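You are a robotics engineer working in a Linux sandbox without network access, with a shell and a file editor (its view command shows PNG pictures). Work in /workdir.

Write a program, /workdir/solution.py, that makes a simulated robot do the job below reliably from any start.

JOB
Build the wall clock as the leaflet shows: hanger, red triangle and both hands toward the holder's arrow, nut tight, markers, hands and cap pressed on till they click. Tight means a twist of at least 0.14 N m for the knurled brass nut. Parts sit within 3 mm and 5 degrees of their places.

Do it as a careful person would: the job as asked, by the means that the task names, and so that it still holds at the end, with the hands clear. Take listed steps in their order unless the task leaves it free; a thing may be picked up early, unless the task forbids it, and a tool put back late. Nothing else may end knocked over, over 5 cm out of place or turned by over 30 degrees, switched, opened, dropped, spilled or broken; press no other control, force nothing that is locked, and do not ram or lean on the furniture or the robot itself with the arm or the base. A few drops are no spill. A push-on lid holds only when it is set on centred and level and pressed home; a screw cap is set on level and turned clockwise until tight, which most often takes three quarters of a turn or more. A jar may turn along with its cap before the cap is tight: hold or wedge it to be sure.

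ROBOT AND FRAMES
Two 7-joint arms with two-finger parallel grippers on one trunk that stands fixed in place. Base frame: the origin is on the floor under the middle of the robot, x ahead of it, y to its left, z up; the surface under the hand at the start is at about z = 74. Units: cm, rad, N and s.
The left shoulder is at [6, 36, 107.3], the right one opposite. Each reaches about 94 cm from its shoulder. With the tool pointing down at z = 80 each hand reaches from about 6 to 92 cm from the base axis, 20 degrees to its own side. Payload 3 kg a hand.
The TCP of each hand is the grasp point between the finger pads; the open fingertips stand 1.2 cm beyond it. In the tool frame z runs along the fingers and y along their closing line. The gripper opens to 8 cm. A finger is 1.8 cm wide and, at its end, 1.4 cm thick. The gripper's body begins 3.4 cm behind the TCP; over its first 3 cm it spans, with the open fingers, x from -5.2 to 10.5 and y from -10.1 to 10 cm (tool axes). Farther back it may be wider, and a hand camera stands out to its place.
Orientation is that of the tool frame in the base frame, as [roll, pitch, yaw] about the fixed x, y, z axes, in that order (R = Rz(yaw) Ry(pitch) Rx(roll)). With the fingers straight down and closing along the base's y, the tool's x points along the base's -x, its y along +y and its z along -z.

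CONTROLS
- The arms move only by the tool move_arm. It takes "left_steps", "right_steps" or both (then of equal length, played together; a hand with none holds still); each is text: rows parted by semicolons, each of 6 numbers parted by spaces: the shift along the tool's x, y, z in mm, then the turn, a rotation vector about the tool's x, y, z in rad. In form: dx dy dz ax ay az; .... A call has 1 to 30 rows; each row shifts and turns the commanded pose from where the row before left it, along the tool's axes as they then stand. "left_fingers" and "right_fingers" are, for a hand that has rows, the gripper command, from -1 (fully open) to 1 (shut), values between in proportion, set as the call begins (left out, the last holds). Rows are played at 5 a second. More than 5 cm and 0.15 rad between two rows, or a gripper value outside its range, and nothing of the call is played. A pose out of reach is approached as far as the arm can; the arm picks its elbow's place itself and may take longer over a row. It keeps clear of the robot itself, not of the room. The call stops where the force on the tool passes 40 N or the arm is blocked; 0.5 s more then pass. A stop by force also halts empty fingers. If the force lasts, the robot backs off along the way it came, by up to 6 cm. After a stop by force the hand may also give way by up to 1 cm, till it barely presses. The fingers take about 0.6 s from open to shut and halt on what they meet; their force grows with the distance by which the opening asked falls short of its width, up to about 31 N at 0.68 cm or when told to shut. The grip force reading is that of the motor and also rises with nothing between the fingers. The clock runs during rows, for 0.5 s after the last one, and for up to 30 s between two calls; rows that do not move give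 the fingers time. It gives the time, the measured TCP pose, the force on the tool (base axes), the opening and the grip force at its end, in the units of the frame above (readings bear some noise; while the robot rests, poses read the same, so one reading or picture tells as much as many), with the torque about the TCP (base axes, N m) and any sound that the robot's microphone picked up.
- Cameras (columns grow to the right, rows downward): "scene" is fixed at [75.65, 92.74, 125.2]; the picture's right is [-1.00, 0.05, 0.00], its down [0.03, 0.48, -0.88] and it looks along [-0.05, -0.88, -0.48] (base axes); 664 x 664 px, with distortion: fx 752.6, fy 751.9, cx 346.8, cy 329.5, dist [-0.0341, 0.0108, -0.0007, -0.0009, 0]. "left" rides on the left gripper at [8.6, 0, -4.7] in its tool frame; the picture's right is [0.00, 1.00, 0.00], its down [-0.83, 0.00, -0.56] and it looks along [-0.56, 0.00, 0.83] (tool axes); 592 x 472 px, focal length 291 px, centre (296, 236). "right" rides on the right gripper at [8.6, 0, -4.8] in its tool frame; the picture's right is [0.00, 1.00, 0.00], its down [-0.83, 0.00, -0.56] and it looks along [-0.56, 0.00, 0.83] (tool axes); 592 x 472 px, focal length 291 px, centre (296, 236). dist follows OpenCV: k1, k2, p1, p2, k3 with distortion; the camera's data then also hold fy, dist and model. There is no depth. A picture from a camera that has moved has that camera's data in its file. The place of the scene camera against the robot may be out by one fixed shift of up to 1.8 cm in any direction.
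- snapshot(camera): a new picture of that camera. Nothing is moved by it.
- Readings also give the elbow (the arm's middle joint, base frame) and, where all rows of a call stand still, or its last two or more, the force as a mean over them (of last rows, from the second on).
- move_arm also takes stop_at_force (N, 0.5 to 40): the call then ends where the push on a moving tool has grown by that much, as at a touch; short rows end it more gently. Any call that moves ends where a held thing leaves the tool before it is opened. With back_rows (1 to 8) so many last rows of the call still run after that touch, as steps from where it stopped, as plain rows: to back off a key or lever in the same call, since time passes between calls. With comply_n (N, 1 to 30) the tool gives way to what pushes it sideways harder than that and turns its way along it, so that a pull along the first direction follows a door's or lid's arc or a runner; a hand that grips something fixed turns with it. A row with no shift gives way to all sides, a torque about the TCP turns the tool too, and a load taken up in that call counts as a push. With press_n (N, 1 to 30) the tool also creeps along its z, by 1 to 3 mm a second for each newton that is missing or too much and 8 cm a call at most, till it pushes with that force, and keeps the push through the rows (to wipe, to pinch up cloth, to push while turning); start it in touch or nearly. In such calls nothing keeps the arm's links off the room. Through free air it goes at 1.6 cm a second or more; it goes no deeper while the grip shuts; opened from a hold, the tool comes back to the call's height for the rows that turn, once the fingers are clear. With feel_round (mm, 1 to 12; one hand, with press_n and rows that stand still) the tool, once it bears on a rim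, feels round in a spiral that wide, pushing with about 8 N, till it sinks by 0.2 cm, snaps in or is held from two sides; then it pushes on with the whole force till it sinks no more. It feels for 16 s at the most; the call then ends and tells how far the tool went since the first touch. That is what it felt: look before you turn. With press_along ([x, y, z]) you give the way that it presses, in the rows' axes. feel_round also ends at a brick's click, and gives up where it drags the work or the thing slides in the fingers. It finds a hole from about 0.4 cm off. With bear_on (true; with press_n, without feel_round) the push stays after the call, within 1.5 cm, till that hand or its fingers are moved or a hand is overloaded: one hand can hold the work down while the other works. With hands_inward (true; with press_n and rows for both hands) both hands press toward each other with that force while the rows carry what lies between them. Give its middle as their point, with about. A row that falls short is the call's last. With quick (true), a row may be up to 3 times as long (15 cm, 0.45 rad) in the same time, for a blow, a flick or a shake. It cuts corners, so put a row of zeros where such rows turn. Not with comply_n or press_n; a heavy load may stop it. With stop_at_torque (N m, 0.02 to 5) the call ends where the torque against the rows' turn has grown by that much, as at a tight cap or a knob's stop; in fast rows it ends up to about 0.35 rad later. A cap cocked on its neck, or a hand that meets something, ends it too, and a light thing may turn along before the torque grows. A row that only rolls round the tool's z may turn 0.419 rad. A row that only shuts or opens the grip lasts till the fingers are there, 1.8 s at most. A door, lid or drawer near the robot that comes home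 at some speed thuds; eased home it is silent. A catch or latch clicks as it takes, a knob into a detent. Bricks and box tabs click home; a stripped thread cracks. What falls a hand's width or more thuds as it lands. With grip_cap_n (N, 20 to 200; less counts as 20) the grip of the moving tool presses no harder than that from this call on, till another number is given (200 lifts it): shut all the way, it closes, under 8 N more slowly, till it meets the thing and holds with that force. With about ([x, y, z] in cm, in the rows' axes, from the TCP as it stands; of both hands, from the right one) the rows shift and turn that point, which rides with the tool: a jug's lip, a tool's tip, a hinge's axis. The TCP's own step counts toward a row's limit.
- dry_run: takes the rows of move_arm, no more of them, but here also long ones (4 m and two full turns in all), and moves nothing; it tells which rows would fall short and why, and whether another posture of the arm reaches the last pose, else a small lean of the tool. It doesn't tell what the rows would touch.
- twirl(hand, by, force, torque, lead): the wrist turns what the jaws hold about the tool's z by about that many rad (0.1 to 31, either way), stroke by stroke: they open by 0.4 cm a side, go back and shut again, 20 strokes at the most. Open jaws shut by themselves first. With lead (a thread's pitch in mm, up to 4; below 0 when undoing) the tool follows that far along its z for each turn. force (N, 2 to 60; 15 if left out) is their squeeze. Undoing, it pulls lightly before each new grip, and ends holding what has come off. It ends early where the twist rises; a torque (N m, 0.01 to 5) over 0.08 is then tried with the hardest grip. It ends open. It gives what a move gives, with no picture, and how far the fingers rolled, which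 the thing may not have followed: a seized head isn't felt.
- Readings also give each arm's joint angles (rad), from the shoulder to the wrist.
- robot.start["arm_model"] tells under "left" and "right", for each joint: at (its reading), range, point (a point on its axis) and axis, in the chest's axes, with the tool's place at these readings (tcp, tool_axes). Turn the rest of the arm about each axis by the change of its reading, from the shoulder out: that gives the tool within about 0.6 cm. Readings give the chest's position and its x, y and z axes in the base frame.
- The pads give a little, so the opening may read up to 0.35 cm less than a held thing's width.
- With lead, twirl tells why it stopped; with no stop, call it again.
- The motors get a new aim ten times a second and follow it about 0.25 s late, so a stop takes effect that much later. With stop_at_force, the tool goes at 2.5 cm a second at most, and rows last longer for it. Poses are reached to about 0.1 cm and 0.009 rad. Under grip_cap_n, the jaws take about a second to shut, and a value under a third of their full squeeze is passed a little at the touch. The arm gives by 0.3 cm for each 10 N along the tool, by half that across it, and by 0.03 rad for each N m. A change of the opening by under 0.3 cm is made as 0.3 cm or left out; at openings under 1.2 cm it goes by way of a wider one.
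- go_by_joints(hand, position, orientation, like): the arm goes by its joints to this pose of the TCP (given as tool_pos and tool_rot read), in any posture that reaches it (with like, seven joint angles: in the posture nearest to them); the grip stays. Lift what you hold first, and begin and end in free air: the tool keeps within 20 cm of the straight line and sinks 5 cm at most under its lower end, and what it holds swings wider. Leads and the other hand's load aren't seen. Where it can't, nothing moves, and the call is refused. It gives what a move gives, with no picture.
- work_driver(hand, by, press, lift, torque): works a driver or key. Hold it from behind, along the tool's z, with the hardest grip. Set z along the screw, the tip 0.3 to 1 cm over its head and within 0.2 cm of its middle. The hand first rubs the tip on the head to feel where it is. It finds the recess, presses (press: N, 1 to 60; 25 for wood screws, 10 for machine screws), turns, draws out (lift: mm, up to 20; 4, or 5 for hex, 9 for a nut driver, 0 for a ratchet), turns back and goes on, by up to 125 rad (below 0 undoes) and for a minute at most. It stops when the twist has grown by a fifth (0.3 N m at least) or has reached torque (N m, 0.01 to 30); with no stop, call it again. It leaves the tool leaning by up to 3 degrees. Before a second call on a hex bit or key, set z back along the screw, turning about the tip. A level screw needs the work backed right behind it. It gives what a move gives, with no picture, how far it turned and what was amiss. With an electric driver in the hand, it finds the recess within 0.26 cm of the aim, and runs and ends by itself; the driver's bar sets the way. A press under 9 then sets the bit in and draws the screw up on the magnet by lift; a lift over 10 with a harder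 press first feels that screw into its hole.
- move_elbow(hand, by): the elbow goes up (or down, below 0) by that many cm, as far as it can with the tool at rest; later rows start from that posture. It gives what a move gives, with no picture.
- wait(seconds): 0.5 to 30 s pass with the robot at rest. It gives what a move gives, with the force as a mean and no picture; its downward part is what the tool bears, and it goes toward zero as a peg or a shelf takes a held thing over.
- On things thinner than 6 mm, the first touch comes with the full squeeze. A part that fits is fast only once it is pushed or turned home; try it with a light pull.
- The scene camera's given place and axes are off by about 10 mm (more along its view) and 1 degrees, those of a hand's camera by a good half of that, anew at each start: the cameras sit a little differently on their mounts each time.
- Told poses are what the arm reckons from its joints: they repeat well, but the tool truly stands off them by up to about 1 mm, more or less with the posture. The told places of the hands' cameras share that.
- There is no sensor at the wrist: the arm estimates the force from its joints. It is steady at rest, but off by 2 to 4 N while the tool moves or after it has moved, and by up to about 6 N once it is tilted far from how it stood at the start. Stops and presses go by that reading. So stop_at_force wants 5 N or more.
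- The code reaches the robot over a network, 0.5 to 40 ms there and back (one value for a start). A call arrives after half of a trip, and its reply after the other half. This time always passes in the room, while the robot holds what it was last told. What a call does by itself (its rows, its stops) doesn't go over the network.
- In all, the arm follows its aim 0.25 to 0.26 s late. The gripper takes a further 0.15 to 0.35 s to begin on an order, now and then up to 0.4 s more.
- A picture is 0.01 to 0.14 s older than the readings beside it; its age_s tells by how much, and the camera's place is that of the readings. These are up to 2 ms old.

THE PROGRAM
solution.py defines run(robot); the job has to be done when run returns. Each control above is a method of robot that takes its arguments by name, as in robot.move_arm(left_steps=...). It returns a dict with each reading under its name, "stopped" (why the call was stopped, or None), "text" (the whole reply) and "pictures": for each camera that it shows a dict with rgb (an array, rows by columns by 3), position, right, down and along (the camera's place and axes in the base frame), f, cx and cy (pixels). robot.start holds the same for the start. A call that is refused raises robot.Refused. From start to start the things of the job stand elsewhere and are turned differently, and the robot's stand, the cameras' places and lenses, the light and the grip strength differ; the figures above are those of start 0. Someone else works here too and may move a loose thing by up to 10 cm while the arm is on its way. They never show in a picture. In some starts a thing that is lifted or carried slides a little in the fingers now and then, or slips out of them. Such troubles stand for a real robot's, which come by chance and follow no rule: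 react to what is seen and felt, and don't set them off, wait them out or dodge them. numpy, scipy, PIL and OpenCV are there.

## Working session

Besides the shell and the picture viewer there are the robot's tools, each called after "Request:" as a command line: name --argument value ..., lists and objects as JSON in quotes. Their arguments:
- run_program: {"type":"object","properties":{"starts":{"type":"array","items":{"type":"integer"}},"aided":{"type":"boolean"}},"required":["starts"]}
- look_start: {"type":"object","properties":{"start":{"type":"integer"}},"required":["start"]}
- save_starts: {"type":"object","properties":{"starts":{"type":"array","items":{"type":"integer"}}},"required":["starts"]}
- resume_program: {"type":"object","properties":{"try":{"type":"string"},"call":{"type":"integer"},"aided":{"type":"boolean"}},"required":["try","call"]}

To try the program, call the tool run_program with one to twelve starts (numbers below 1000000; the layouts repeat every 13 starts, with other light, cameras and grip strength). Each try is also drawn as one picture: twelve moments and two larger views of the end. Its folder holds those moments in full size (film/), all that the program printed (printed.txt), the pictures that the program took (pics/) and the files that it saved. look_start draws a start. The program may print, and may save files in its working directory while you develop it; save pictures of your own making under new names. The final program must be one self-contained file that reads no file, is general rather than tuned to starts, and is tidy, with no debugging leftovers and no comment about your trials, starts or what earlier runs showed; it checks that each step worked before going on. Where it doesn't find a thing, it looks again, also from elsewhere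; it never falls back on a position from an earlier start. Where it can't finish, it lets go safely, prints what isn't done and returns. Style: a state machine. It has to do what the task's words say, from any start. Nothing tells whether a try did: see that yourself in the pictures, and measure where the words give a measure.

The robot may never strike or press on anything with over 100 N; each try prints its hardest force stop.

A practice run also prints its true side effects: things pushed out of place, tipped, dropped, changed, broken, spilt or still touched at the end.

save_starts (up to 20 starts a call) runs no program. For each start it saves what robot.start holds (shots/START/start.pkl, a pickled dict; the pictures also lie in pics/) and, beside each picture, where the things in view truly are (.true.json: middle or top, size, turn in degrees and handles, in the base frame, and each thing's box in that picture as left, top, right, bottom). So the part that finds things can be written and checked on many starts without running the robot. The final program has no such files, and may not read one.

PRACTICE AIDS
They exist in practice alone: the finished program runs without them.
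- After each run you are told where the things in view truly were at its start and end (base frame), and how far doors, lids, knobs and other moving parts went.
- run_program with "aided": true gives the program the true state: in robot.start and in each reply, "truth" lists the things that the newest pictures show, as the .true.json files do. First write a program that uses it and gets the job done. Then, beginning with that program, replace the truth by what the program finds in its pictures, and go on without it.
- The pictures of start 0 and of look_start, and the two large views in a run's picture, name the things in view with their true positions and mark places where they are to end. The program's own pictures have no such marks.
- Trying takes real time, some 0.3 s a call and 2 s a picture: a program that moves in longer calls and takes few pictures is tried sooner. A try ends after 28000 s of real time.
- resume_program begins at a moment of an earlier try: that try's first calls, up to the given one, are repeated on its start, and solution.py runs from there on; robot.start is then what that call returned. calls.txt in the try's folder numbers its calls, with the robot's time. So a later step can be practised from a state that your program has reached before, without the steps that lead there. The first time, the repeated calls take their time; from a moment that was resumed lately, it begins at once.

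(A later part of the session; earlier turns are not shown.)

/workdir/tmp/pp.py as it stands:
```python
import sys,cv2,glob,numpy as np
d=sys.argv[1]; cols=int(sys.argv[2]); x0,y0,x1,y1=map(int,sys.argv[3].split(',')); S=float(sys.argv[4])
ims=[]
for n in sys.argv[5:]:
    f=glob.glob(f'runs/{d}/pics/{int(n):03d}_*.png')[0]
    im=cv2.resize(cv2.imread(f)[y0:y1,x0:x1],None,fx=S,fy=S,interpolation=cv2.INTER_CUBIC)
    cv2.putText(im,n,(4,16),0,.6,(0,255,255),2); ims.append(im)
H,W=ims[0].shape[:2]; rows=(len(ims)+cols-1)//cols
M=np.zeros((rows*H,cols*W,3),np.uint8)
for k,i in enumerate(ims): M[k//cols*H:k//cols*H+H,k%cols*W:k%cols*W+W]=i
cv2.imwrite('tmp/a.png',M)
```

```bash
cd /workdir && cat src/p7* | sed -n 1,420p
```

```text
# ------------------------------------------------------------------------ what is on the table

def prism(pose, size, top, bottom=0.0, rounding=0.0):
    """An upright solid: x, y, yaw, half length, half width, corner radius, bottom and top."""
    return [pose[0], pose[1], pose[5], size[0] / 2, size[1] / 2, rounding, pose[2] + bottom, pose[2] + top]


def pillar(place, radius, top, bottom=0.0):
    return prism(level(place), (2 * radius, 2 * radius), top, bottom, radius)


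def part_solids(part, pose):
    solids = [pillar(pose, part.radius, SHAFT_TIP if part.body else part.height)]
    if part.blade:
        solids.append(prism(level(on(pose, (part.blade / 2, 0, 0)), pose[5]), (part.blade, 1.0), 0.25))
    if part.body:
        solids.append(prism(pose, (2 * part.body, 2 * part.body), MOVEMENT_TOP))
    return solids


class Room:
    """Solids that stand on the table."""

    def __init__(self, solids):
        self.solids = np.array([prism(np.zeros(6), (999, 999), 0, -9), *solids])
        self.bottoms, self.tops = self.solids[:, 6], self.solids[:, 7]

    def aside(self, points):
        """How far each point lies from each solid, as seen from above."""
        x, y, yaw, length, width, rounding = self.solids.T[:6]
        dx, dy = points[:, :1] - x, points[:, 1:2] - y
        along = np.abs(dx * np.cos(yaw) + dy * np.sin(yaw)) - length + rounding
        across = np.abs(dy * np.cos(yaw) - dx * np.sin(yaw)) - width + rounding
        return beyond(along, across) - rounding

    def clearance(self, balls):
        z = balls[:, 2:3]
        return (beyond(self.aside(balls), np.maximum(self.bottoms - z, z - self.tops)) - balls[:, 3:]).min()

    def dip(self, balls):
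        """How far some balls that reach into the ground must rise to be clear of it."""
        lift = 0.0
        for _ in range(4):
            clearance = self.clearance(balls + [0, 0, lift, 0])
            if clearance >= 0 or lift > 1.4:
                break
            lift += 0.01 - clearance
        return lift

    def headroom(self, balls, margin):
        """How far some balls must rise to pass over everything near them."""
        near = self.aside(balls) < balls[:, 3:] + margin
        return (np.where(near, self.tops, 0).max(1) + margin + balls[:, 3] - balls[:, 2]).max()

    def tallest(self, place, reach):
        return self.tops[self.aside(np.array([place]))[0] < reach].max()

    def floors(self, place, reach):
        """The heights of the broad surfaces within reach of a place."""
        aside = self.aside(np.array([place]))[0]
        buried = max(self.tops[(aside < -reach) & (self.bottoms < 1)])
        broad = (aside < reach) & (self.solids[:, 3:5].min(1) > 2) & (self.tops >= buried)
        return np.unique(self.tops[broad].round(1))

    def hover(self, part, pose):
        """How far a part lies over the nearest floor, or under it; a pin may be in a hole."""
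        lows = [on(pose, part.hull)[:, 2].min(), *([pose[2]] if tilt_of(pose) < 0.2 else [])]
        return min((low - floor for low in lows for floor in self.floors(pose, part.extent)), key=abs)

    def bodies(self, floor):
        """The corners of the solids that rise above a floor."""
        ring = circle(1.0)[:, :2]
        for x, y, yaw, length, width, rounding, bottom, top in self.solids[self.tops > floor + 0.3]:
            outline = np.sign(ring.round(6)) * [length - rounding, width - rounding] + (rounding + 0.1) * ring
            corners = np.c_[outline, np.zeros(len(ring))]
            yield np.vstack([on(level((x, y, z), yaw), corners) for z in (max(bottom, floor), top)])


def beyond(a, b):
    """The signed distance from a corner, given those from its two sides."""
    return np.hypot(np.maximum(a, 0), np.maximum(b, 0)) + np.minimum(np.maximum(a, b), 0)


class Bench:
    """The poses of the things as they were last seen."""

    def __init__(self):
        self.holder = self.stand = self.dial = None
        self.movement = None              # once it is in its pocket
        self.dial_on = False
        self.trays = {}
        self.stock = {}                   # by kind, the parts that wait to be picked
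        self.fitted = []                  # (part, hole) of what is on the dial

    @property
    def filled(self):
        return [hole for _, hole in self.fitted if hole is not None]

    def seat(self, part, hole=None):
        """Where a part is to end."""
        if self.dial_on:
            place = on(self.dial, np.zeros(3) if hole is None else HOLES[hole]) + (part.seat - DIAL_SEAT) * UP
            return level(place, self.holder[5] + wrap(self.dial[5] - self.holder[5]) / 2)
        foot = on(self.holder, POCKET) if self.movement is None else self.movement[:3]
        return level(foot + (part.seat - POCKET_FLOOR) * UP, self.holder[5])

    def dial_turn(self):
        """The turn that the dial still needs.  The nut will take up the pocket's play clockwise."""
        return wrap(self.holder[5] - 0.6 * POCKET_PLAY - self.dial[5])

    def room(self, without=None):
        pocket = level(on(self.holder, POCKET), self.holder[5])
        solids = [prism(self.holder, HOLDER_SIZE, 0, -HOLDER_TOP), prism(moved(pocket, up=-POCKET_FLOOR), CLAMPS, 0.25),
                  *(pillar(place - POCKET_FLOOR * UP, 0.5, 0.5) for place in on(self.holder, SCREWS)),
                  prism(pocket, (POCKET_WIDTH,) * 2, POCKET_WALL - POCKET_FLOOR),
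                  *(pillar(place, 0.65, POST_TOP - POCKET_FLOOR) for place in on(self.holder, POSTS))]
        if self.dial is not None:
            solids += [pillar(self.dial, DIAL_RADIUS, 0, -DIAL_THICK),
                       pillar(self.stand, STAND_RADIUS, -DIAL_THICK, -DIAL_STAND)]
        for tray, pose in self.trays.items():
            solids += [prism(pose, tray.size, 0, -tray.top)]
            solids += [prism(level(on(pose, bar), pose[5]), BAR, 0, -bar[2]) for bar in tray.bars]
        parts = [(part, pose) for part, poses in self.stock.items() for pose in poses if pose is not without]
        parts += [(part, self.seat(part, hole)) for part, hole in self.fitted]
        parts += [] if self.movement is None else [(MOVEMENT, self.movement)]
        return Room(solids + [solid for part, pose in parts for solid in part_solids(part, pose)])

    def sight(self, view):
        """Measures the topmost of holder, movement and dial, and returns whether it is seen in place."""
        if self.dial_on:
            name, shape, z, spread = "dial", dial_shape(self.filled), DIAL_SEAT, (0.3, 0.3, 0.1, 0.003, 0.003, 0.05)
        elif self.movement is not None:
            name, shape, z, spread = "movement", IN_POCKET, POCKET_FLOOR, (0.3, 0.3, 0.01, 0, 0, 0.05)
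        else:
            name, shape, z, spread = "holder", HOLDER, HOLDER_TOP, (0.1, 0.1, 0.05, 0, 0, 0)
        before = getattr(self, name)
        pose, support = fit([view], shape, level((*before[:2], z), before[5]), spread, ROUGH)
        seen = support > (0.45 if gap(pose, before) < 0.2 else 0.7)
        if seen:
            setattr(self, name, pose)
        return seen

    def dial_height(self, view):
        spread = (0.2, 0.2, 0.5, 0.003, 0.003, 0.03)
        return fit([view], dial_shape(self.filled), self.dial, spread, (12,) + ROUGH)[0][2]

    def take_stock(self, view, tray):
        """Notes where a tray and its parts are, and returns whether it is seen."""
        found = find_stock(view, tray, view.middle(tray.top), 30)
        if found is not None:
            self.trays[tray] = found[0]
            self.stock.update(found[1])
        return found is not None

    def lookalikes(self, views, part):
        """What could be taken for a part: the printed rings round holes that it does not cover, and steel tabs."""
        covered = [part.pin and all(view.share(on(self.dial, hole + circle(0.2)), part.colour) > 0.8 for view in views)
                   for hole in HOLES]
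        rings = [HOLES[k] + circle(1.25 if k in GOLD_HOLES else 0.7) for k in range(12) if not covered[k]]
        tab = np.array([(x, y, 0.25 - POCKET_FLOOR) for x, y in rectangle(2.7, 2.7)])
        tabs = [screw + tab for screw in SCREWS if part.colour in ("white", "steel")]
        return [on(self.dial, ring) for ring in rings] + [on(self.holder, tab) for tab in tabs]

    def strays(self, views, part, place, radius, fine=False):
        """How a part may lie loose near a place: (pose, score) for each ground and tilt, the likeliest first."""
        room, lookalikes, found = self.room(), self.lookalikes(views, part), []
        extent = 2.0 if part.pointer and not fine else None
        for floor in room.floors(place, radius):
            poses = resting_poses(part, np.r_[place[:2], floor], fine)
            ledge = part.flat and any(floor + 0.3 < top < floor + 1.6 for top in room.floors(place, radius))
            for over in (0, 1.3) if ledge else (0,):      # it may lie behind a low edge, or lean on it
                blind = [view.without([*room.bodies(floor + over), *lookalikes]) for view in views]
                found += [(pose, score) for pose, score in rank(blind, part, poses, radius, extent)
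                          if score > 0.1 and floor in room.floors(pose, part.extent)]
        kinds = {}
        for pose, score in sorted(found, key=lambda stray: -stray[1]):
            kinds.setdefault((round(pose[2], 1), round(tilt_of(pose), 1)), (pose, score))
        return list(kinds.values())

    def suspects(self, view, part, spot):
        """The places round a spot where a part seems to lie, the likeliest first."""
        tiles = [spot + (x, y, 0) for x, y in product((-9, -3, 3, 9), repeat=2)]
        found = [stray for tile in tiles for stray in self.strays([view], part, tile, 3.3)[:1]]
        places = [pose for pose, score in sorted(found, key=lambda stray: -stray[1]) if score > 0.2]
        return [place for k, place in enumerate(places) if all(gap(place, other) > 1.5 for other in places[:k])]


# ----------------------------------------------------------------------------------- planning

SPINS = np.arange(-12, 12) * np.pi / 12
PART_LEAN = 0.35                          # shows the held part and its seat well
SEAT_LEANS = (-0.25, 1.25)
TABLE_LEANS = np.linspace(-0.55, 0.84, 9)
SPARE_PLACES = [np.array([x, y, 0.0]) for x in range(63, 85, 3) for y in range(-42, 49, 3)]
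SEATED_LINES = np.radians([62, 69])       # of the cradle at the holder: in reach, clear of its posts


@dataclass
class Grasp:
    hold: Hold
    pose: np.ndarray                      # the part's
    hand: np.ndarray
    way: np.ndarray                       # from there to where the hand comes from and leaves
    opening: float
    grazing: bool                         # the fingertips go down to the ground


def pinches(part, pose):
    """Ways to take a part between the pads: cost, the hand's pose, and the width there."""
    if tilt_of(pose) > 0.25 and not part.blade:
        pose = np.r_[pose[:5], bearing(pose[3:5]) - np.pi / 2]
    axes, upright = thing_axes(pose), tilt_of(pose) < 0.25 or part.body
    waist = part.height / 2 + (part.height / 2 - 0.45 * min(part.bite, part.height)) * np.sign(axes[2, 2] + 0.5)
    for spin in SPINS if abs(axes[2, 2]) > 0.9 else np.arange(-36, 36) * np.pi / 36:
        for lean in PART_LEAN + np.arange(-45, 45) * 0.07:
            own = axes @ hand_axes(spin, lean)
            over_blade = part.blade and abs(np.sin(spin)) > 0.2
            if own[2, 2] > -0.35 or abs(own[2, 1]) > 0.45 or over_blade and abs(lean) > 1.0:
                continue
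            if upright and abs(lean) < 0.65 or over_blade or part.body:
                place = on(pose, (part.height - part.bite + tip_depth(lean)) * UP)
            else:
                place = on(pose, waist * UP) - 0.55 * own[:, 2]
            if (on(pose, (part.blade, 0, 0)) - place) @ own[:, 2] < -2.9:      # it would meet the gripper's body
                continue
            cost = abs(lean - PART_LEAN * (not part.body)) + 2 * abs(own[2, 1])
            cost += 0.1 * abs(abs(spin) - np.pi / 4) * bool(part.pointer)
            yield cost, np.r_[place, attitude(own)], 2 * part.radius
    if abs(axes[2, 2]) < 0.3:             # on its side it can also be taken end to end, or by its blade
        spots = [(4, (0, 0, (part.height - part.pin) / 2), part.height + part.pin)]
        spots += [(6, (share * part.blade, 0, 0.1), 0.1) for share in (0.45, 0.75) if part.pointer]
        for (cost, spot, width), side, lean, aside in product(spots, (-1, 1), TABLE_LEANS, (0, -0.45, 0.45)):
            hand = hand_pose(on(pose, spot), bearing(axes[:, 2]) + side * np.pi / 2, lean, (aside, 0, 0.55))
            yield cost + abs(lean) + abs(aside), hand, width


def grasps(room, arms, part, pose, enough=np.inf):
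    """The pinches that an arm reaches and that touch nothing else, the best first."""
    found, most_lift = [], max(0.55, part.bite - part.height + 0.3) + 0.8 * part.flat * np.sin(tilt_of(pose))
    for cost, hand, width in pinches(part, pose):
        own = hand_axes(*hand[3:])
        for extra, slack, way in ((0, 1.3, 2 * UP), (0.2, 0.6, 2 * UP), (0.5, 0.6, -4 * own[:, 2])):
            balls = hand_balls(hand, width + slack)
            lift = room.dip(balls[FINGERTIPS])
            grazing = bool(room.clearance(balls[FINGERTIPS] - [0, 0, 0.1, 0]) < 0)
            passing = np.vstack([balls + np.r_[shift + lift * UP, 0] for shift in (0, way / 2, way, way + 3 * UP)]
                                + [hand_balls(moved(hand, up=lift + 0.05), width)[FINGERTIPS]])
            if lift < most_lift and room.clearance(passing) >= 0:
                if grazing and part.flat:         # it takes the pads' very ends, or their corners, right at its middle
                    cost = 6 * min(abs(hand[4]), 0.1 + abs(abs(hand[4]) - 0.6))
                cost += 3 * max(0, 0.25 - room.clearance(passing + [0, 0, 0.25, 0]))
                for arm in arms:
                    wound = arm.wound(moved(hand, up=lift))
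                    if arm.reaches(wound) and arm.reaches(moved(wound, way, up=3)):
                        grasp = Grasp(Hold(arm, part, width, wound, pose), pose, wound, way, width + slack, grazing)
                        twist = arm.sign * (wound[3] - arm.outward(wound)) - np.pi / 2 * bool(part.body)
                        found.append((cost + extra + lift + 0.03 * abs(twist) + 0.1 * arms.index(arm), grasp))
                break
        if len(found) >= enough:
            break
    return [grasp for _, grasp in sorted(found, key=lambda choice: choice[0])]


def placements(room, hold, seats):
    """The holes, and poses of the hand, that would set a held part on."""
    arm, part = hold.arm, hold.part
    hidden = part.pointer and abs(hold.spin) > 1.15       # its blade, by the fingers
    if SEAT_LEANS[0] < hold.lean < SEAT_LEANS[1] and abs(hold.axes[1, 2]) < 0.3 and not hidden:
        for turn, (hole, seat) in product(sorted(SPINS, key=abs)[:1 if part.blade else None], seats.items()):
            hand = hold.hand_for(moved(seat, up=part.sink[1]), arm.outward(seat) + turn)
            if arm.reaches(hand) and room.clearance(hand_balls(hand, hold.width + 0.9)) >= 0:
                yield hole, hand


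def repeats(hand, tried):
    """How often a pose of the hand was tried before."""
    return sum(gap(hand, other) < 1 and abs(wrap(hand[3] - other[3])) < 0.6 for other in tried)


def choose_grasp(room, arms, part, pose, seats, tried):
    """A grasp that leads to a seat or, failing that, one with which the part can be laid down better, if any."""
    choices = sorted(grasps(room, arms, part, pose), key=lambda grasp: repeats(grasp.hand, tried))
    direct = ((grasp, hand) for grasp in choices for _, hand in islice(placements(room, grasp.hold, seats), 1))
    for grasp, hand in islice(direct, 12):
        if grasp.hold.arm.could_go(moved(grasp.hand, up=8), grasp.hand, moved(hand, up=4), hand):
            return grasp
    for grasp in choices[:24]:
        if grasp.hold.arm.could_go(moved(grasp.hand, up=8), grasp.hand):
            return grasp
    return None


def passable(room, arm, stations):
    """Whether a hand with shut fingers has room, and its arm the reach, for some poses."""
    return all(arm.reaches(at) and room.clearance(hand_balls(at, 0)) >= 0 for at in stations) \
        and arm.could_go(moved(stations[0], up=4), stations[0], stations[-1])


def choose_drag(room, arms, part, pose):
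    """For a part that can't be pinched: an arm, its pose with a fingertip on the part, and a shift into the open."""
    hull = on(pose, part.hull)
    body = hull[part.hull[:, 0] < part.radius + 0.1]
    top = body[body[:, 2] > body[:, 2].max() - 0.1].mean(0)
    under = (room.aside(np.array([top]))[0] < 0) & (room.tops < top[2])       # it may lean on a low edge
    floor = max(hull[:, 2].min(), room.tops[under].max())
    walls, options = room.tops > floor + 0.15, []
    for length, way in product((2.0, 4.0, 7.0), SPINS[::2]):
        shift = length * heading(way)
        spaces = np.array([room.aside(hull + share * shift)[:, walls].min(0) for share in np.linspace(0, 1, 9)])
        ground = room.tops[(room.aside(np.array([top + shift]))[0] < -1) & ~walls].max()
        if np.all(spaces > np.minimum(spaces[0], 0) - 0.05) and ground > floor - 0.15:
            pinchable = bool(grasps(room, arms, part, moved(pose, shift), 1))
            options.append((min(room.aside(body + shift)[:, walls].min(), 3) - 0.1 * length + 5 * pinchable, shift))
    for _, shift in sorted(options, key=lambda option: -option[0]):
        touches = top + 0.4 * UP, top + 0.4 * UP + 0.6 * part.radius * heading(bearing(shift))
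        for touch, lean, turn, arm in product(touches, (0, 0.3, 0.55, 0.8), sorted(SPINS[::2], key=abs), arms):
            hand = arm.wound(hand_pose(touch, arm.outward(top) + turn, lean, (-0.5 * bool(lean), 0, 0.8)))
            stations = [moved(hand, share * shift, up) for share in (0, 0.5, 1) for up in (0.05, 1.5, 4)]
            if passable(room, arm, stations):
                return arm, hand, shift
    raise Trouble(f"the {part.name} can't be reached")


def choose_shove(room, arms, part, pose):
    """For a clock hand on edge, given room: an arm, its pose beside the hub, and the shift that tips it upright."""
    axis, hull = thing_axes(pose)[:, 2], on(pose, part.hull)
    shift, walls = -2.4 * heading(bearing(axis)), room.tops > hull[:, 2].min() + 0.3
    free = all(np.all(room.aside(hull + share * shift)[:, walls] > 0) for share in (0.3, 0.6, 0.9))
    if part.pointer and abs(axis[2]) < 0.5 and free:
        start = on(pose, part.height * UP) - 0.5 * shift + (0.3 + tip_depth(0)) * UP
        for arm, turn in product(arms, (0, np.pi)):
            hand = arm.wound(hand_pose(start, bearing(axis) + turn))
            stations = [moved(hand, share * shift, up) for share in (0, 0.5, 1) for up in (0, 1.5, 4)]
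            if passable(room, arm, stations):
                return arm, hand, shift
    return None


def resting_place(room, hold, attempt):
    """The hand's pose that lays a held part on free table: as upright as it will stay, and easy to take again."""
    arm, part, now, options = hold.arm, hold.part, hold.arm.pose, []
    steady = part.rests[1] if part.pin else 0.0           # set on its pin, a marker would topple and roll
    crowding = [(room.tallest(place, part.extent + 4 - part.body), room.tallest(place, 12)) for place in SPARE_PLACES]
    free = [(place, far) for place, (near, far) in zip(SPARE_PLACES, crowding) if near < 0.1]
    leans = [*TABLE_LEANS, *np.clip([hold.lean - steady, hold.lean + steady], *TABLE_LEANS[[0, -1]])]
    for lean, roll in product(leans, (0, -0.35, 0.35)):
        axes = hand_axes(0, lean, roll) @ hold.axes
        tilt, low = np.arccos(np.clip(axes[2, 2], -1, 1)), (part.hull @ axes[2]).min()
        for (place, crowd), azimuth in product(free, now[3] + SPINS[::3]):
            top = azimuth + bearing(axes[:, 2])
            astray = abs(wrap(top - arm.outward(place) - arm.sign * (1.6, 0.5, 3.3)[attempt % 3]))
            cost = 3 * abs(tilt - steady) + abs(roll) + 0.05 * abs(azimuth - now[3]) + 0.5 * np.sin(tilt) * astray
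            cost += 0.05 * crowd + 0.01 * gap(place, now) + 0.05 * max(0, gap(place, arm.shoulder) - 64)
            options.append((cost, place - low * UP, azimuth, lean, roll, top if tilt > 0.6 else None))
    for _, place, azimuth, lean, roll, top in sorted(options, key=lambda option: option[0]):
        if top is not None and room.tallest(place + 8 * heading(top), 6) > 0.1:  # the next grasp's camera goes there
            continue
        hand = arm.wound(hand_pose(place, azimuth, lean, hold.place, roll))
        balls = hand_balls(hand, hold.width + 1.3)
        lift = room.dip(balls[FINGERTIPS])
        if lift < 0.35 and room.clearance(balls + [0, 0, lift, 0]) >= 0 and arm.reaches(hand) \
                and arm.could_go(moved(hand, up=4), hand):
            return moved(hand, up=lift)
    raise Trouble(f"there is no place to lay the {part.name} down")


def low_route(room, hold, goal):
    """A way that carries a held part low, so that it would not fall far."""
    way = hold.arm.route(hold.arm.pose, goal, 1.8)
    heights = []
    for hand in way:
        pose, extent = hold.pose_at(hand), hold.part.extent + 0.5
        low = on(pose, hold.part.hull)[:, 2].min()
        balls = np.vstack([hand_balls(hand, hold.width), [*pose[:2], low + extent, extent]])
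        heights.append(hand[2] + max(room.headroom(balls, 1.0), 3.0 - low))
    way[:, 2] = maximum_filter1d(heights, 3)
    way[-1, 2] = max(way[-1, 2], goal[2])
    return [*way, goal]


def dial_grasp(arms, dial, turn):
    """How far to push the dial toward the right hand first, and the cradle that takes it there."""
    toward = -heading(arms[1].outward(dial))
    lines = np.arange(0.5, bearing(-toward) + 0.6, 0.02)
    for push in np.r_[0, np.arange(0.6, 6.7, 0.2)]:
        for lean in (Cradle.LEAN, 0.62, 0.7, 0.76, 0.82, 0.87):
            cradles = [Cradle(arms, dial[:3] + push * toward, line, lean) for line in lines]
            cradles = [cradle for cradle in cradles
                       if all(arm.stretch(cradle.pose(arm, up=up)) <= FULL_STRETCH for arm in arms for up in (0, 3))]
            if cradles:
                return push * toward, min(cradles, key=lambda cradle: abs(cradle.line + turn - SEATED_LINES.mean()))
    raise Trouble("the dial is out of reach")
```

```bash
cd /workdir && sed -n 590,680p runs/098_start6009/calls.txt | cut -c1-150; grep -n "def search_stray" -B30 -A110 src/p8*
```

```text
590 974.6 s snapshot
591 984.6 s move_arm
592 984.6 s snapshot
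593 987.9 s move_arm
594 987.9 s snapshot
595 991.7 s move_arm
596 991.7 s snapshot
597 994.8 s move_arm
598 994.8 s snapshot
599 998.9 s move_arm
600 998.9 s snapshot
601 1002.2 s move_arm
602 1002.2 s snapshot
603 1008.2 s move_arm
604 1012.1 s move_arm
605 1012.1 s snapshot
606 1017.9 s move_arm
607 1017.9 s snapshot
608 1026.8 s move_arm
609 1031.2 s move_arm
610 1031.2 s snapshot
611 1038.2 s move_arm
612 1038.2 s snapshot
613 1044.5 s move_arm
614 1044.5 s snapshot
615 1047.6 s move_arm
616 1047.6 s snapshot
617 1051.2 s move_arm
618 1051.2 s snapshot
619 1054.3 s move_arm
620 1054.3 s snapshot
621 1059.4 s move_arm
622 1063.1 s move_arm
623 1063.1 s snapshot
624 1068.0 s move_arm
625 1068.1 s snapshot
626 1072.7 s move_arm
627 1072.7 s snapshot
628 1075.8 s move_arm
629 1075.8 s snapshot
630 1080.9 s move_arm
631 1085.6 s move_arm
632 1085.6 s snapshot
633 1092.9 s go_by_joints
634 1094.6 s move_arm
635 1094.6 s snapshot
636 1097.9 s move_arm
637 1098.0 s snapshot
638 1101.6 s move_arm
639 1101.6 s snapshot
640 1108.4 s move_arm
641 1108.4 s snapshot
642 1112.0 s move_arm
643 1112.0 s snapshot
644 1116.1 s move_arm
645 1116.1 s snapshot
646 1119.4 s move_arm
647 1119.4 s snapshot
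648 1123.0 s move_arm
649 1123.0 s snapshot
650 1126.1 s move_arm
651 1126.1 s snapshot
652 1130.5 s move_arm
653 1134.8 s move_arm
654 1134.8 s snapshot
655 1139.3 s move_arm
656 1139.3 s snapshot
657 1143.6 s move_arm
658 1143.6 s snapshot
659 1147.2 s move_arm
660 1147.2 s snapshot
661 1150.9 s move_arm
662 1153.6 s move_arm
663 1153.6 s snapshot
664 1160.3 s move_arm
665 1160.3 s snapshot
666 1165.2 s move_arm
667 1169.5 s move_arm
668 1169.5 s snapshot
669 1172.2 s go_by_joints
670 1173.7 s move_arm
671 1178.2 s move_arm
672 1178.2 s snapshot
673 1187.2 s move_arm
674 1187.2 s snapshot
675 1190.4 s move_arm
676 1190.4 s snapshot
677 1194.0 s move_arm
678 1194.0 s snapshot
679 1197.2 s move_arm
680 1197.2 s snapshot
206-    def survey_dial(self):
207-        dial, bench = self.search(self.left, find_dial, DIAL_STAND), self.bench
208-        if dial is None:
209-            raise Trouble("the dial is not in sight on its stand")
210-        bench.stand = dial if bench.dial is None else moved(bench.stand, (dial - bench.dial)[:3])
211-        bench.dial = dial
212-
213-    def survey_movement(self):
214-        """Finds the movement from above and looks at it closely; anew, if it is gone by then."""
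215-        self.survey_dial()
216-        self.bench.stock[MOVEMENT] = stock = []
217-        for _ in range(2):
218-            place = None if stock else self.search(self.left, find_movement, 0)
219-            pose = None if place is None else self.examine(self.left, MOVEMENT, place)
220-            stock += [] if pose is None else [pose]
221-
222-    def survey_trays(self, wanted):
223-        for view in self.overviews(self.right):
224-            if wanted in [tray for tray in (BOARD, BLOCK) if self.bench.take_stock(view, tray)]:
225-                return
226-        raise Trouble(f"the {wanted.name} is not in sight")
227-
228-    def sightings(self, part, spots, looks):
229-        """The poses of what looks like a loose part round some spots."""
230-        for spot in (np.r_[spot[:2], 0] for spot in spots):
231-            arm = min(self.arms, key=lambda arm: gap(arm.shoulder, spot))
232-            for view in islice(self.views_of(arm, spot - 3 * heading(arm.outward(spot)), 26), looks):
233-                poses = (self.examine(arm, part, place) for place in self.bench.suspects(view, part, spot)[:3])
234-                yield from (pose for pose in poses if pose is not None)
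235-
236:    def search_stray(self, part):
237-        """Looks where a part was last seen, then all over.  What could not be had before comes last."""
238-        step, doubtful = self.step, []
239-        trays = [pose for tray, pose in self.bench.trays.items() if tray is part.tray]
240-        for spots, looks, trust in ((step.hints[:1], 2, 0), (step.hints[1:], 1, 5), (trays + RASTER, 1, np.inf)):
241-            for pose in self.sightings(part, spots, looks):
242-                if step.attempts(pose) < 2:
243-                    return pose
244-                doubtful.append(pose)
245-            if doubtful and min(map(step.attempts, doubtful)) < trust:
246-                return min(doubtful, key=step.attempts)
247-        step.troubles += ROUND - 1
248-        raise Trouble(f"the {part.name} is nowhere in sight")
249-
250-    def examine(self, arm, part, place):
251-        """The pose of a loose part near a place, if a close look shows one."""
252-        across = bearing(thing_axes(place)[:, 0]) + np.pi / 2 if part.pointer else None
253-        views = list(self.views_of(arm, place, 14 + 1.5 * part.extent, across))
254-        room, best, merit = self.bench.room(), None, 0.0
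255-        for pose, score in self.bench.strays(views, part, place, 1.5, fine=True)[:4]:
256-            pose = face_hanger(views, pose) if part is MOVEMENT else pose
257-            if pose is not None and score > 0.25:
258-                pose, support = measure(views, part, pose)
259-                score, hover = scan(views, part, [pose], 0)[1], room.hover(part, pose)
260-                worth = support + score + 0.5 * points_so(views, part, pose) - np.clip(2 * abs(hover) - 0.5, 0, 0.6)
261-                slim = np.sin(tilt_of(pose)) * (part is WASHER)       # edge on, it fits any straight edge
262-                if support > 0.6 + 0.2 * slim and score > 0.3 and worth > merit:
263-                    best, merit = moved(pose, up=-hover * (abs(hover) < 0.35)), worth + 0.08
264-        return best
265-
266-    # ---------------------------------------------------------------- the parts that are pinched
267-
268-    def seats(self):
269-        return {hole: self.bench.seat(self.step.part, hole) for hole in self.step.holes}
270-
271-    def find_part(self):
272-        step, part, bench = self.step, self.step.part, self.bench
273-        pose, step.askew = step.askew, None
274-        step.holes = [hole for hole in part.holes if hole not in bench.filled]
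275-        if pose is None and (self.stale or part not in bench.stock):
276-            if part is MOVEMENT:
277-                self.survey_movement()
278-            else:
279-                self.survey_trays(part.tray)
280-            self.stale = False
281-        stock, stuck = bench.stock[part], False
282-        if pose is None and stock and not part.flat and step.attempts(stock[0]) > step.rounds:
283-            step.hints = (stock.pop(0), *step.hints[:1])      # it may only lie near its place, which a close look tells
284-        if pose is None and len(stock) >= len(step.holes):
285-            pose, step.holes = stock[0], step.holes[:1]
286-        elif pose is None:
287-            pose = self.search_stray(part)
288-            stuck = step.attempts(pose) % 4 == 3
289-            if part is NUT and step.hints and thing_axes(pose)[:, 2] @ thing_axes(step.hints[0])[:, 2] < 0:
290-                pose = turned_over(part, pose)        # it looks alike both ways up
291-        step.hole, step.clicked = step.holes[0], False
292-        step.hints, step.spots = (pose, *step.hints[:1]), (*step.spots, pose)
293-        arms, room = self.arms if part is MOVEMENT else self.arms[::-1], bench.room(without=pose)
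294-        self.shove = None if stuck or step.shoves > 2 else choose_shove(room, arms, part, pose)
295-        if self.shove is not None:
296-            return State.TIP_PART
297-        self.grasp = None if stuck else choose_grasp(room, arms, part, pose, self.seats(), step.tried)
298-        if self.grasp is None:
299-            return State.DRAG_PART
300-        step.tried += (self.grasp.hand,)
301-        return State.PICK_PART
302-
303-    def drag_part(self):
304-        """Draws a part into the open under a fingertip."""
305-        step, pose = self.step, self.step.hints[0]
306-        arm, hand, shift = choose_drag(self.bench.room(without=pose), self.arms, step.part, pose)
307-        arm.travel(moved(hand, up=1.5), opening=0, grip_cap_n=SOFT_GRIP)
308-        arm.graze(hand[2], 0.5)
309-        arm.nudge(0.12)
310-        return self.stroke(arm, shift)
311-
312-    def tip_part(self):
313-        """Tips a clock hand that stands on edge onto its underside."""
314-        arm, hand, shift = self.shove
315-        self.step.shoves += 1
316-        arm.travel(moved(hand, up=1.5), opening=0, grip_cap_n=SOFT_GRIP)
317-        arm.approach(hand)
318-        return self.stroke(arm, shift)
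319-
320-    def stroke(self, arm, shift):
321-        """Ends a drag or a shove, after which the part has to be found anew."""
322-        step, pose = self.step, self.step.hints[0]
323-        self.link.follow({arm: [moved(arm.pose, shift)]}, step=0.25, stop_at_force=15)
324-        arm.rise(4)
325-        arm.open(2)
326-        step.hints, step.troubles, self.stale = (moved(pose, shift), pose), step.troubles + 1, True
327-        return self.again()
328-
329-    def pick_part(self):
330-        step, part, grasp, arm = self.step, self.step.part, self.grasp, self.grasp.hold.arm
331-        arm.alone().travel(moved(grasp.hand, grasp.way, up=3), opening=grasp.opening)
332-        views, spread = [arm.look()], (0.2, 0.2, 0.03, 0, 0, 0.1 * bool(part.blade))
333-        pose, support = fit(views, part.shape, grasp.pose, spread)
334-        if support < 0.7:
335-            pose, score = scan(views, part, [grasp.pose], 1.0)
336-            if score < 0.2 or gap(pose, grasp.pose) > 0.7:
337-                raise Trouble(f"the {part.name} is no longer where it was")
338-        arm.go(moved(grasp.hand, grasp.way + (pose - grasp.pose)[:3]), step=1.5, rest=2)
339-        views.append(arm.look())
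340-        pose, support = fit(views, part.shape, pose, spread)
341-        if support < 0.5:
342-            raise Trouble(f"the {part.name} is no longer where it was")
343-        if toppled(views, part, pose, support):
344-            raise Trouble(f"the {part.name} does not stand upright")
345-        hand = moved(grasp.hand, (pose - grasp.pose)[:3])
346-        arm.approach(moved(hand, up=0.4 * grasp.grazing))
```

View /workdir/runs/098_start6009/film.png

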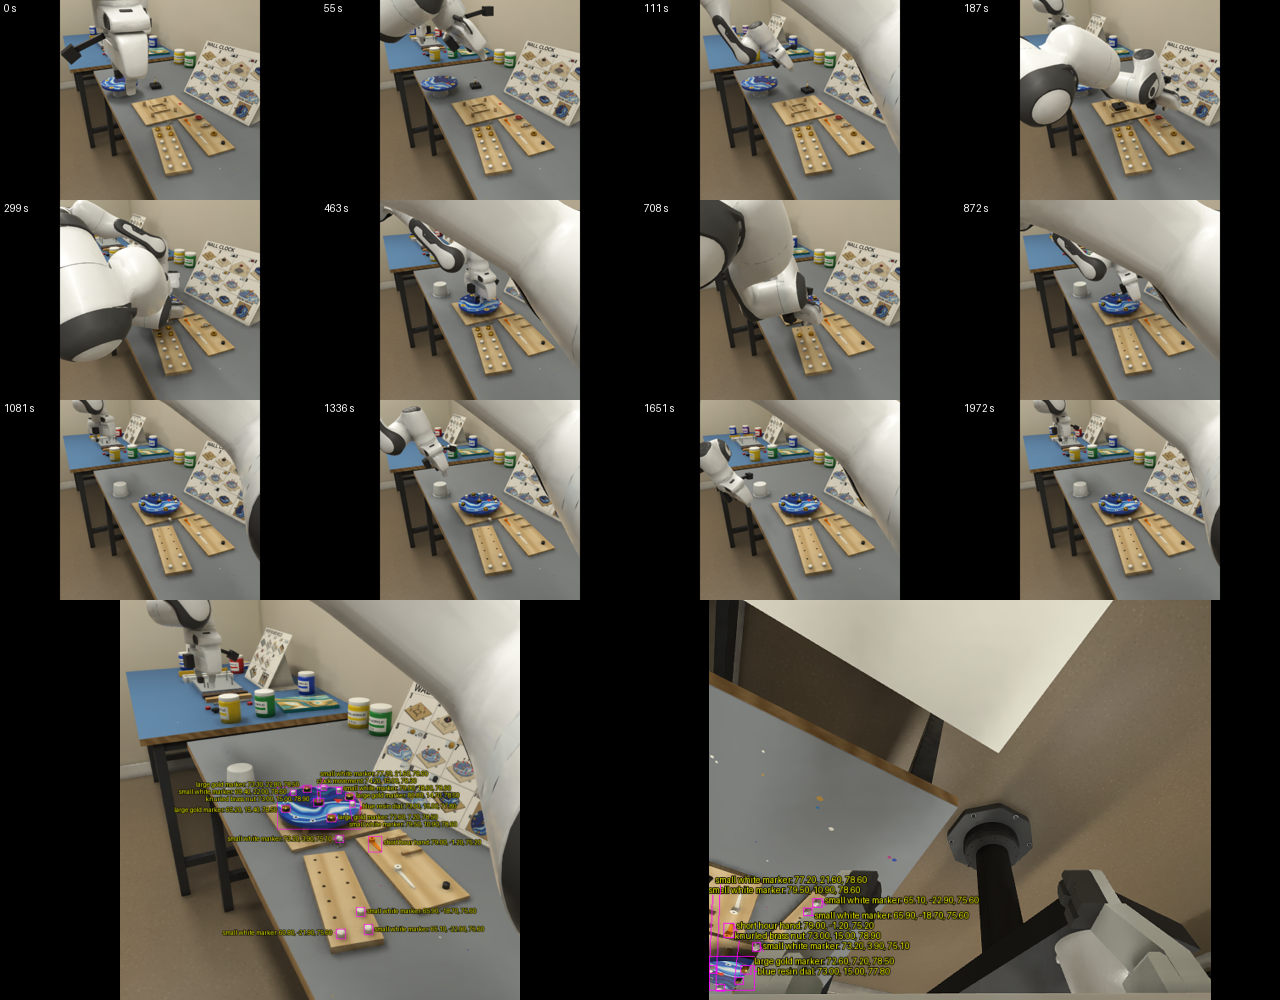

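```bash
cd /workdir && ls runs/098_start6009/pics | grep png | sort -n | awk -F_ '$1>520 && $1<645' | tr '\n' ' '; sed -n 520,590p runs/098_start6009/calls.txt | cut -c1-150 | tr '\n' ';'; cat tmp/h.py; cat tmp/ex.py; cat tmp/t5.py
```

```text
534_left.png 536_left.png 542_left.png 544_left.png 550_left.png 553_left.png 555_left.png 561_left.png 563_left.png 568_left.png 571_left.png 573_left.png 579_left.png 582_left.png 587_left.png 592_right.png 594_right.png 600_right.png 602_right.png 606_right.png 611_right.png 615_right.png 617_right.png 625_right.png 629_left.png 631_left.png 633_left.png 635_left.png 637_left.png 640_left.png 642_left.png 644_left.png 520 858.9 s snapshot;521 860.4 s move_arm;522 860.4 s snapshot;523 862.3 s move_arm;524 864.8 s move_arm;525 866.1 s move_arm;526 866.1 s dry_run;527 871.0 s move_arm;528 871.0 s snapshot;529 872.4 s move_arm;530 872.4 s snapshot;531 873.6 s move_arm;532 875.9 s move_arm;533 877.4 s move_arm;534 878.7 s move_arm;535 878.7 s snapshot;536 885.4 s move_arm;537 887.9 s go_by_joints;538 887.9 s dry_run;539 889.8 s move_arm;540 889.8 s snapshot;541 891.1 s move_arm;542 891.1 s snapshot;543 893.1 s move_arm;544 895.7 s move_arm;545 897.0 s move_arm;546 897.0 s dry_run;547 902.7 s move_arm;548 902.7 s snapshot;549 904.3 s move_arm;550 904.3 s snapshot;551 905.5 s move_arm;552 907.8 s move_arm;553 908.7 s move_arm;554 908.7 s snapshot;555 909.9 s move_arm;556 911.8 s move_arm;557 913.4 s move_arm;558 914.7 s move_arm;559 914.7 s snapshot;560 916.4 s dry_run;561 919.9 s move_arm;562 919.9 s snapshot;563 921.3 s move_arm;564 921.3 s snapshot;565 923.1 s move_arm;566 925.6 s move_arm;567 927.0 s move_arm;568 927.0 s dry_run;569 931.0 s move_arm;570 932.9 s move_arm;571 936.2 s move_arm;572 936.2 s snapshot;573 938.6 s go_by_joints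;574 940.1 s move_arm;575 945.2 s move_arm;576 945.2 s snapshot;577 955.0 s move_arm;578 955.0 s snapshot;579 958.2 s move_arm;580 958.2 s snapshot;581 961.8 s move_arm;582 961.8 s snapshot;583 965.2 s move_arm;584 965.2 s snapshot;585 968.8 s move_arm;586 968.8 s snapshot;587 971.9 s move_arm;588 971.9 s snapshot;589 974.6 s move_arm;590 974.6 s snapshot;import glob,pickle,sys,time,types
import numpy as np, cv2
np.set_printoptions(precision=3,suppress=True,linewidth=170)
NF=globals().get('NF',9)
SRC=''.join(open(f).read() for f in sorted(glob.glob('/workdir/src/p*.py'))[:NF])
exec(compile(SRC,'clock','exec'))
def old(f,white=None,mount=np.zeros(6)):
    d=pickle.load(open(f,'rb')); h=d['cam']; L=d['last']
    if white is None: white=table_colour(d['pic']['rgb'])
    v=View(d['pic'],None,L[h+'_opening'],white,mount); v.truth={t['name']:t for t in d.get('truth',[])}; v.white=white; v.d=d
    return v
def draw(v,items,crop=None,S=2,mask=False,gain=1.):
    im=np.clip(v.rgb*130*gain,0,255)
    if mask: im=im*(0.6+.4*v.free[...,None])+[0,60,0]*(1-v.free[...,None])
    im=cv2.resize(im.astype(np.uint8),None,fx=S,fy=S,interpolation=cv2.INTER_CUBIC)
    for sh,p in items:
        _,px,_=visible_outline(v,sh,p)
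        for q in px: cv2.circle(im,tuple(np.round(((q+.5)*S-.5)*4).astype(int)),4,(0,255,0),-1,cv2.LINE_AA,2)
    if crop is not None:
        c=(v.project(crop[0][:3])*S).astype(int); r=int(crop[1]*S); im=cv2.copyMakeBorder(im,2000,2000,2000,2000,0)[2000+c[1]-r:2000+c[1]+r,2000+c[0]-r:2000+c[0]+r]
    return im
def save(ims,cols,f='/workdir/tmp/a.png'):
    H=max(i.shape[0] for i in ims);W=max(i.shape[1] for i in ims); rows=(len(ims)+cols-1)//cols
    M=np.zeros((rows*H,cols*W,3),np.uint8)
    for k,i in enumerate(ims): M[k//cols*H:k//cols*H+i.shape[0],k%cols*W:k%cols*W+i.shape[1]]=i
    cv2.imwrite(f,M[...,::-1])
def rdir(run):
    a=str(run).split('.'); return sorted(glob.glob('/workdir/runs/%03d_%s'%(int(a[0]),'start'+a[1] if a[1:] else '*')))[0]
def ld(run,n):
    d=pickle.load(open(rdir(run)+'/v%03d.pkl'%n,'rb'))
    v=View.__new__(View); v.__dict__.update(d); v.rgb=cv2.imdecode(d['rgb'],1)[...,::-1].astype(np.float32)/v.white; v.offset=(v.told_eye-v.hand[:3])@hand_axes(*v.hand[3:]); v.free=v._beside_fingers(); return v
def fits(run):
    out=[]
    for ns,who,sd,p in pickle.load(open(rdir(run)+'/fits.pkl','rb')):
        s=Shape(); s.__dict__.update(sd); out.append((ns,who,s,p))
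    return out
def deg(p): return np.r_[p[:3],np.degrees(p[3:])]
def pfit(views,make,par,pose,spread,pspread,reach=(3,2,1.5,1.5),frozen=False):
    """fit shape parameters as well"""
    par=np.array(par,float); pose=np.array(pose,float); sp=np.r_[spread,pspread]; lo=sp>0; x0=np.r_[pose,par]; x=x0.copy()
    for r in reach:
        S=[]; sh=make(*x[6:])
        for v in views:
            axes=thing_axes(x[:6]); eye=(v.eye-x[:3])@axes
            pts,tan=sh.outline(eye); px,n=v.across(on(x[:6],pts),tan@axes.T); ok=v.sees(px)
            e,f=v.edges(px,n,r,sh.tint); S.append((v,eye,ok&f,e,n,len(pts)))
        def res(c):
            x[lo]=x0[lo]+c*sp[lo]; sh=make(*x[6:]); o=[]
            for v,eye,ok,e,n,L in S:
                pts,_=sh.outline(eye)
                o.append(((v.project(on(x[:6],pts))-e)*n).sum(1)[ok] if len(pts)==L else np.zeros(ok.sum()))
            return np.r_[softened(np.concatenate(o),0.7),c]
        R=least_squares(res,(x-x0)[lo]/sp[lo]); m=res(R.x)
    return x[:6],x[6:],np.sqrt((m**2).mean()),len(m)
def state(run,call=None,view=None):
    """the pickled job at a call (or the last one before a view was taken)"""
    import io,re
    if view is not None:
        for l in open(rdir(run)+'/log.txt'):
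            m=re.match(r'STATE.* call (\d+)',l)
            if m: call=int(m[1])
            if 'LOOK v%03d'%view in l: break
    class U(pickle.Unpickler):
        def persistent_load(s,i):
            if i[0]=='part': return [p for p in globals().values() if isinstance(p,(Part,Tray)) and p.name==i[1]][0]
            return State[i[1]] if i[0]=='state' else globals()[i[1]]
    return U(open(rdir(run)+'/state%04d.pkl'%call,'rb')).load()[2]

def pic(run,n,like,opening=8.0):
    """a view from a picture of any run, with the calibration of a dev view of the same start"""
    import json
    f=glob.glob(rdir(run)+'/pics/%03d_*.png'%n)[0]; d=json.load(open(f[:-3]+'json'))
    d={k:np.array(v) if isinstance(v,list) else v for k,v in d.items()}; d['rgb']=cv2.imread(f)[...,::-1]
    u,_,vt=np.linalg.svd(np.array([d['right'],d['down'],d['along']]).T)
    A=u@vt@(hand_axes(*like.hand[3:]).T@like.told_axes).T
    hand=np.r_[d['position']-74*UP-A@like.offset,attitude(A)]
    mount=np.r_[(like.eye-like.told_eye)@like.told_axes,Rotation.from_matrix(like.told_axes.T@like.axes).as_rotvec()]
    v=View(d,-74*UP,hand,opening,like.white,mount); v.n=n; return v
def examine(bench,views,part,place,verbose=True):
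    room, best, merit = bench.room(), None, 0.0
    for pose, score in bench.strays(views, part, place, 1.5, fine=True)[:4]:
        if score > 0.25:
            s0=score
            pose, support = measure(views, part, pose)
            score, hover = scan(views, part, [pose], 0)[1], room.hover(part, pose)
            worth = support + score + 0.5 * points_so(views, part, pose) - np.clip(2 * abs(hover) - 0.5, 0, 0.6)
            if verbose: print('     ',deg(pose),'tilt %.2f s0 %.2f sup %.2f score %.2f hover %.2f'%(tilt_of(pose),s0,support,score,hover))
            if support > 0.6 and score > 0.3 and worth > merit:
                best, merit = moved(pose, up=-hover * (abs(hover) < 0.35)), worth + 0.08
    return best
exec(open('tmp/h.py').read()); exec(open('tmp/ex.py').read())
def last(run):
    f=sorted(glob.glob(rdir(run)+'/state*.pkl'))[-1]; return state(run,call=int(f[-8:-4]))
J=last('92.4006'); b=J.bench; like=ld('92.4006',11); like.set_mount(J.left.mount); print(J.left.shift)
def P(n):
    v=pic('91.4006',n,like); v.told_eye=v.told_eye+J.left.shift+74*UP; v.set_mount(J.left.mount); return v
b.dial=level((73.02,14.98,4.3)); b.stand=level((66.9,44.7,7)); b.dial_on=True; b.movement=level((73.02,14.98,POCKET_FLOOR))
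b.fitted=[(GOLD if k in GOLD_HOLES else WHITE,k) for k in range(12) if k!=7]; b.stock={}
vs=[P(n) for n in (944,946)]; print(b.sight(vs[0]),deg(b.dial))
seat=b.seat(WHITE,7)
print([v.share(on(b.dial,HOLES[7]+circle(.2)),'white') for v in vs])
for v in vs: print([deg(s)[:3] for s in b.suspects(v,WHITE,seat[:3]*[1,1,0])][:4])
print(examine(b,vs,WHITE,seat))
for k in range(12):
    part=GOLD if k in GOLD_HOLES else WHITE
    pose,score=scan(vs,part,[b.seat(part,k)+[0,0,h,0,0,0] for h in (0,.15,.3)],0.1)
    pose,support=fit(vs,part.shape,pose,(0.05,0.05,0.15,0.05,0.05,0)); print(k,deg(pose),'%.2f %.2f'%(score,support))
```

```bash
cd /workdir && python tmp/pp.py 098_start6009 4 100,80,492,400 1.0 625 629 631 633 635 637 640 642 644 646 648 650 && python mk.py "stop=find_part movement" && md5sum solution.py; cat mk.py
```

```text
2535 lines
cfac3d7cbfd26511379295ac2751a71a  solution.py
import sys,glob,base64,re
# mk.py [final] [stop=..] [resume=43.22:1279:stopword,...] [extra=file]
A=dict(a.split('=') if '=' in a else (a,1) for a in sys.argv[1:])
s=''.join(open(f).read() for f in sorted(glob.glob('/workdir/src/p*.py')))
if 'final' not in A:
    r={}
    for case in A['resume'].split(',') if 'resume' in A else []:
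        run,call,stop=(case.split(':')+[''])[:3]; a=run.split('.')
        d=glob.glob('/workdir/runs/%03d_start%s'%(int(a[0]),a[1]))[0]
        t=float(re.search(r'call %d t ([\d.]+)'%int(call),open(d+'/log.txt').read())[1])
        r[t]=(stop or A.get('stop'),base64.b64encode(open(d+'/state%04d.pkl'%int(call),'rb').read()))
    s+='\nSTOP=%r\nRESUMES=%r\n'%(A.get('stop'),r)+open('/workdir/src/dev.py').read()
    if 'extra' in A: s+=open(A['extra']).read()
compile(s,'solution','exec'); open('/workdir/solution.py','w').write(s); print(len(s.split('\n')),'lines')
```

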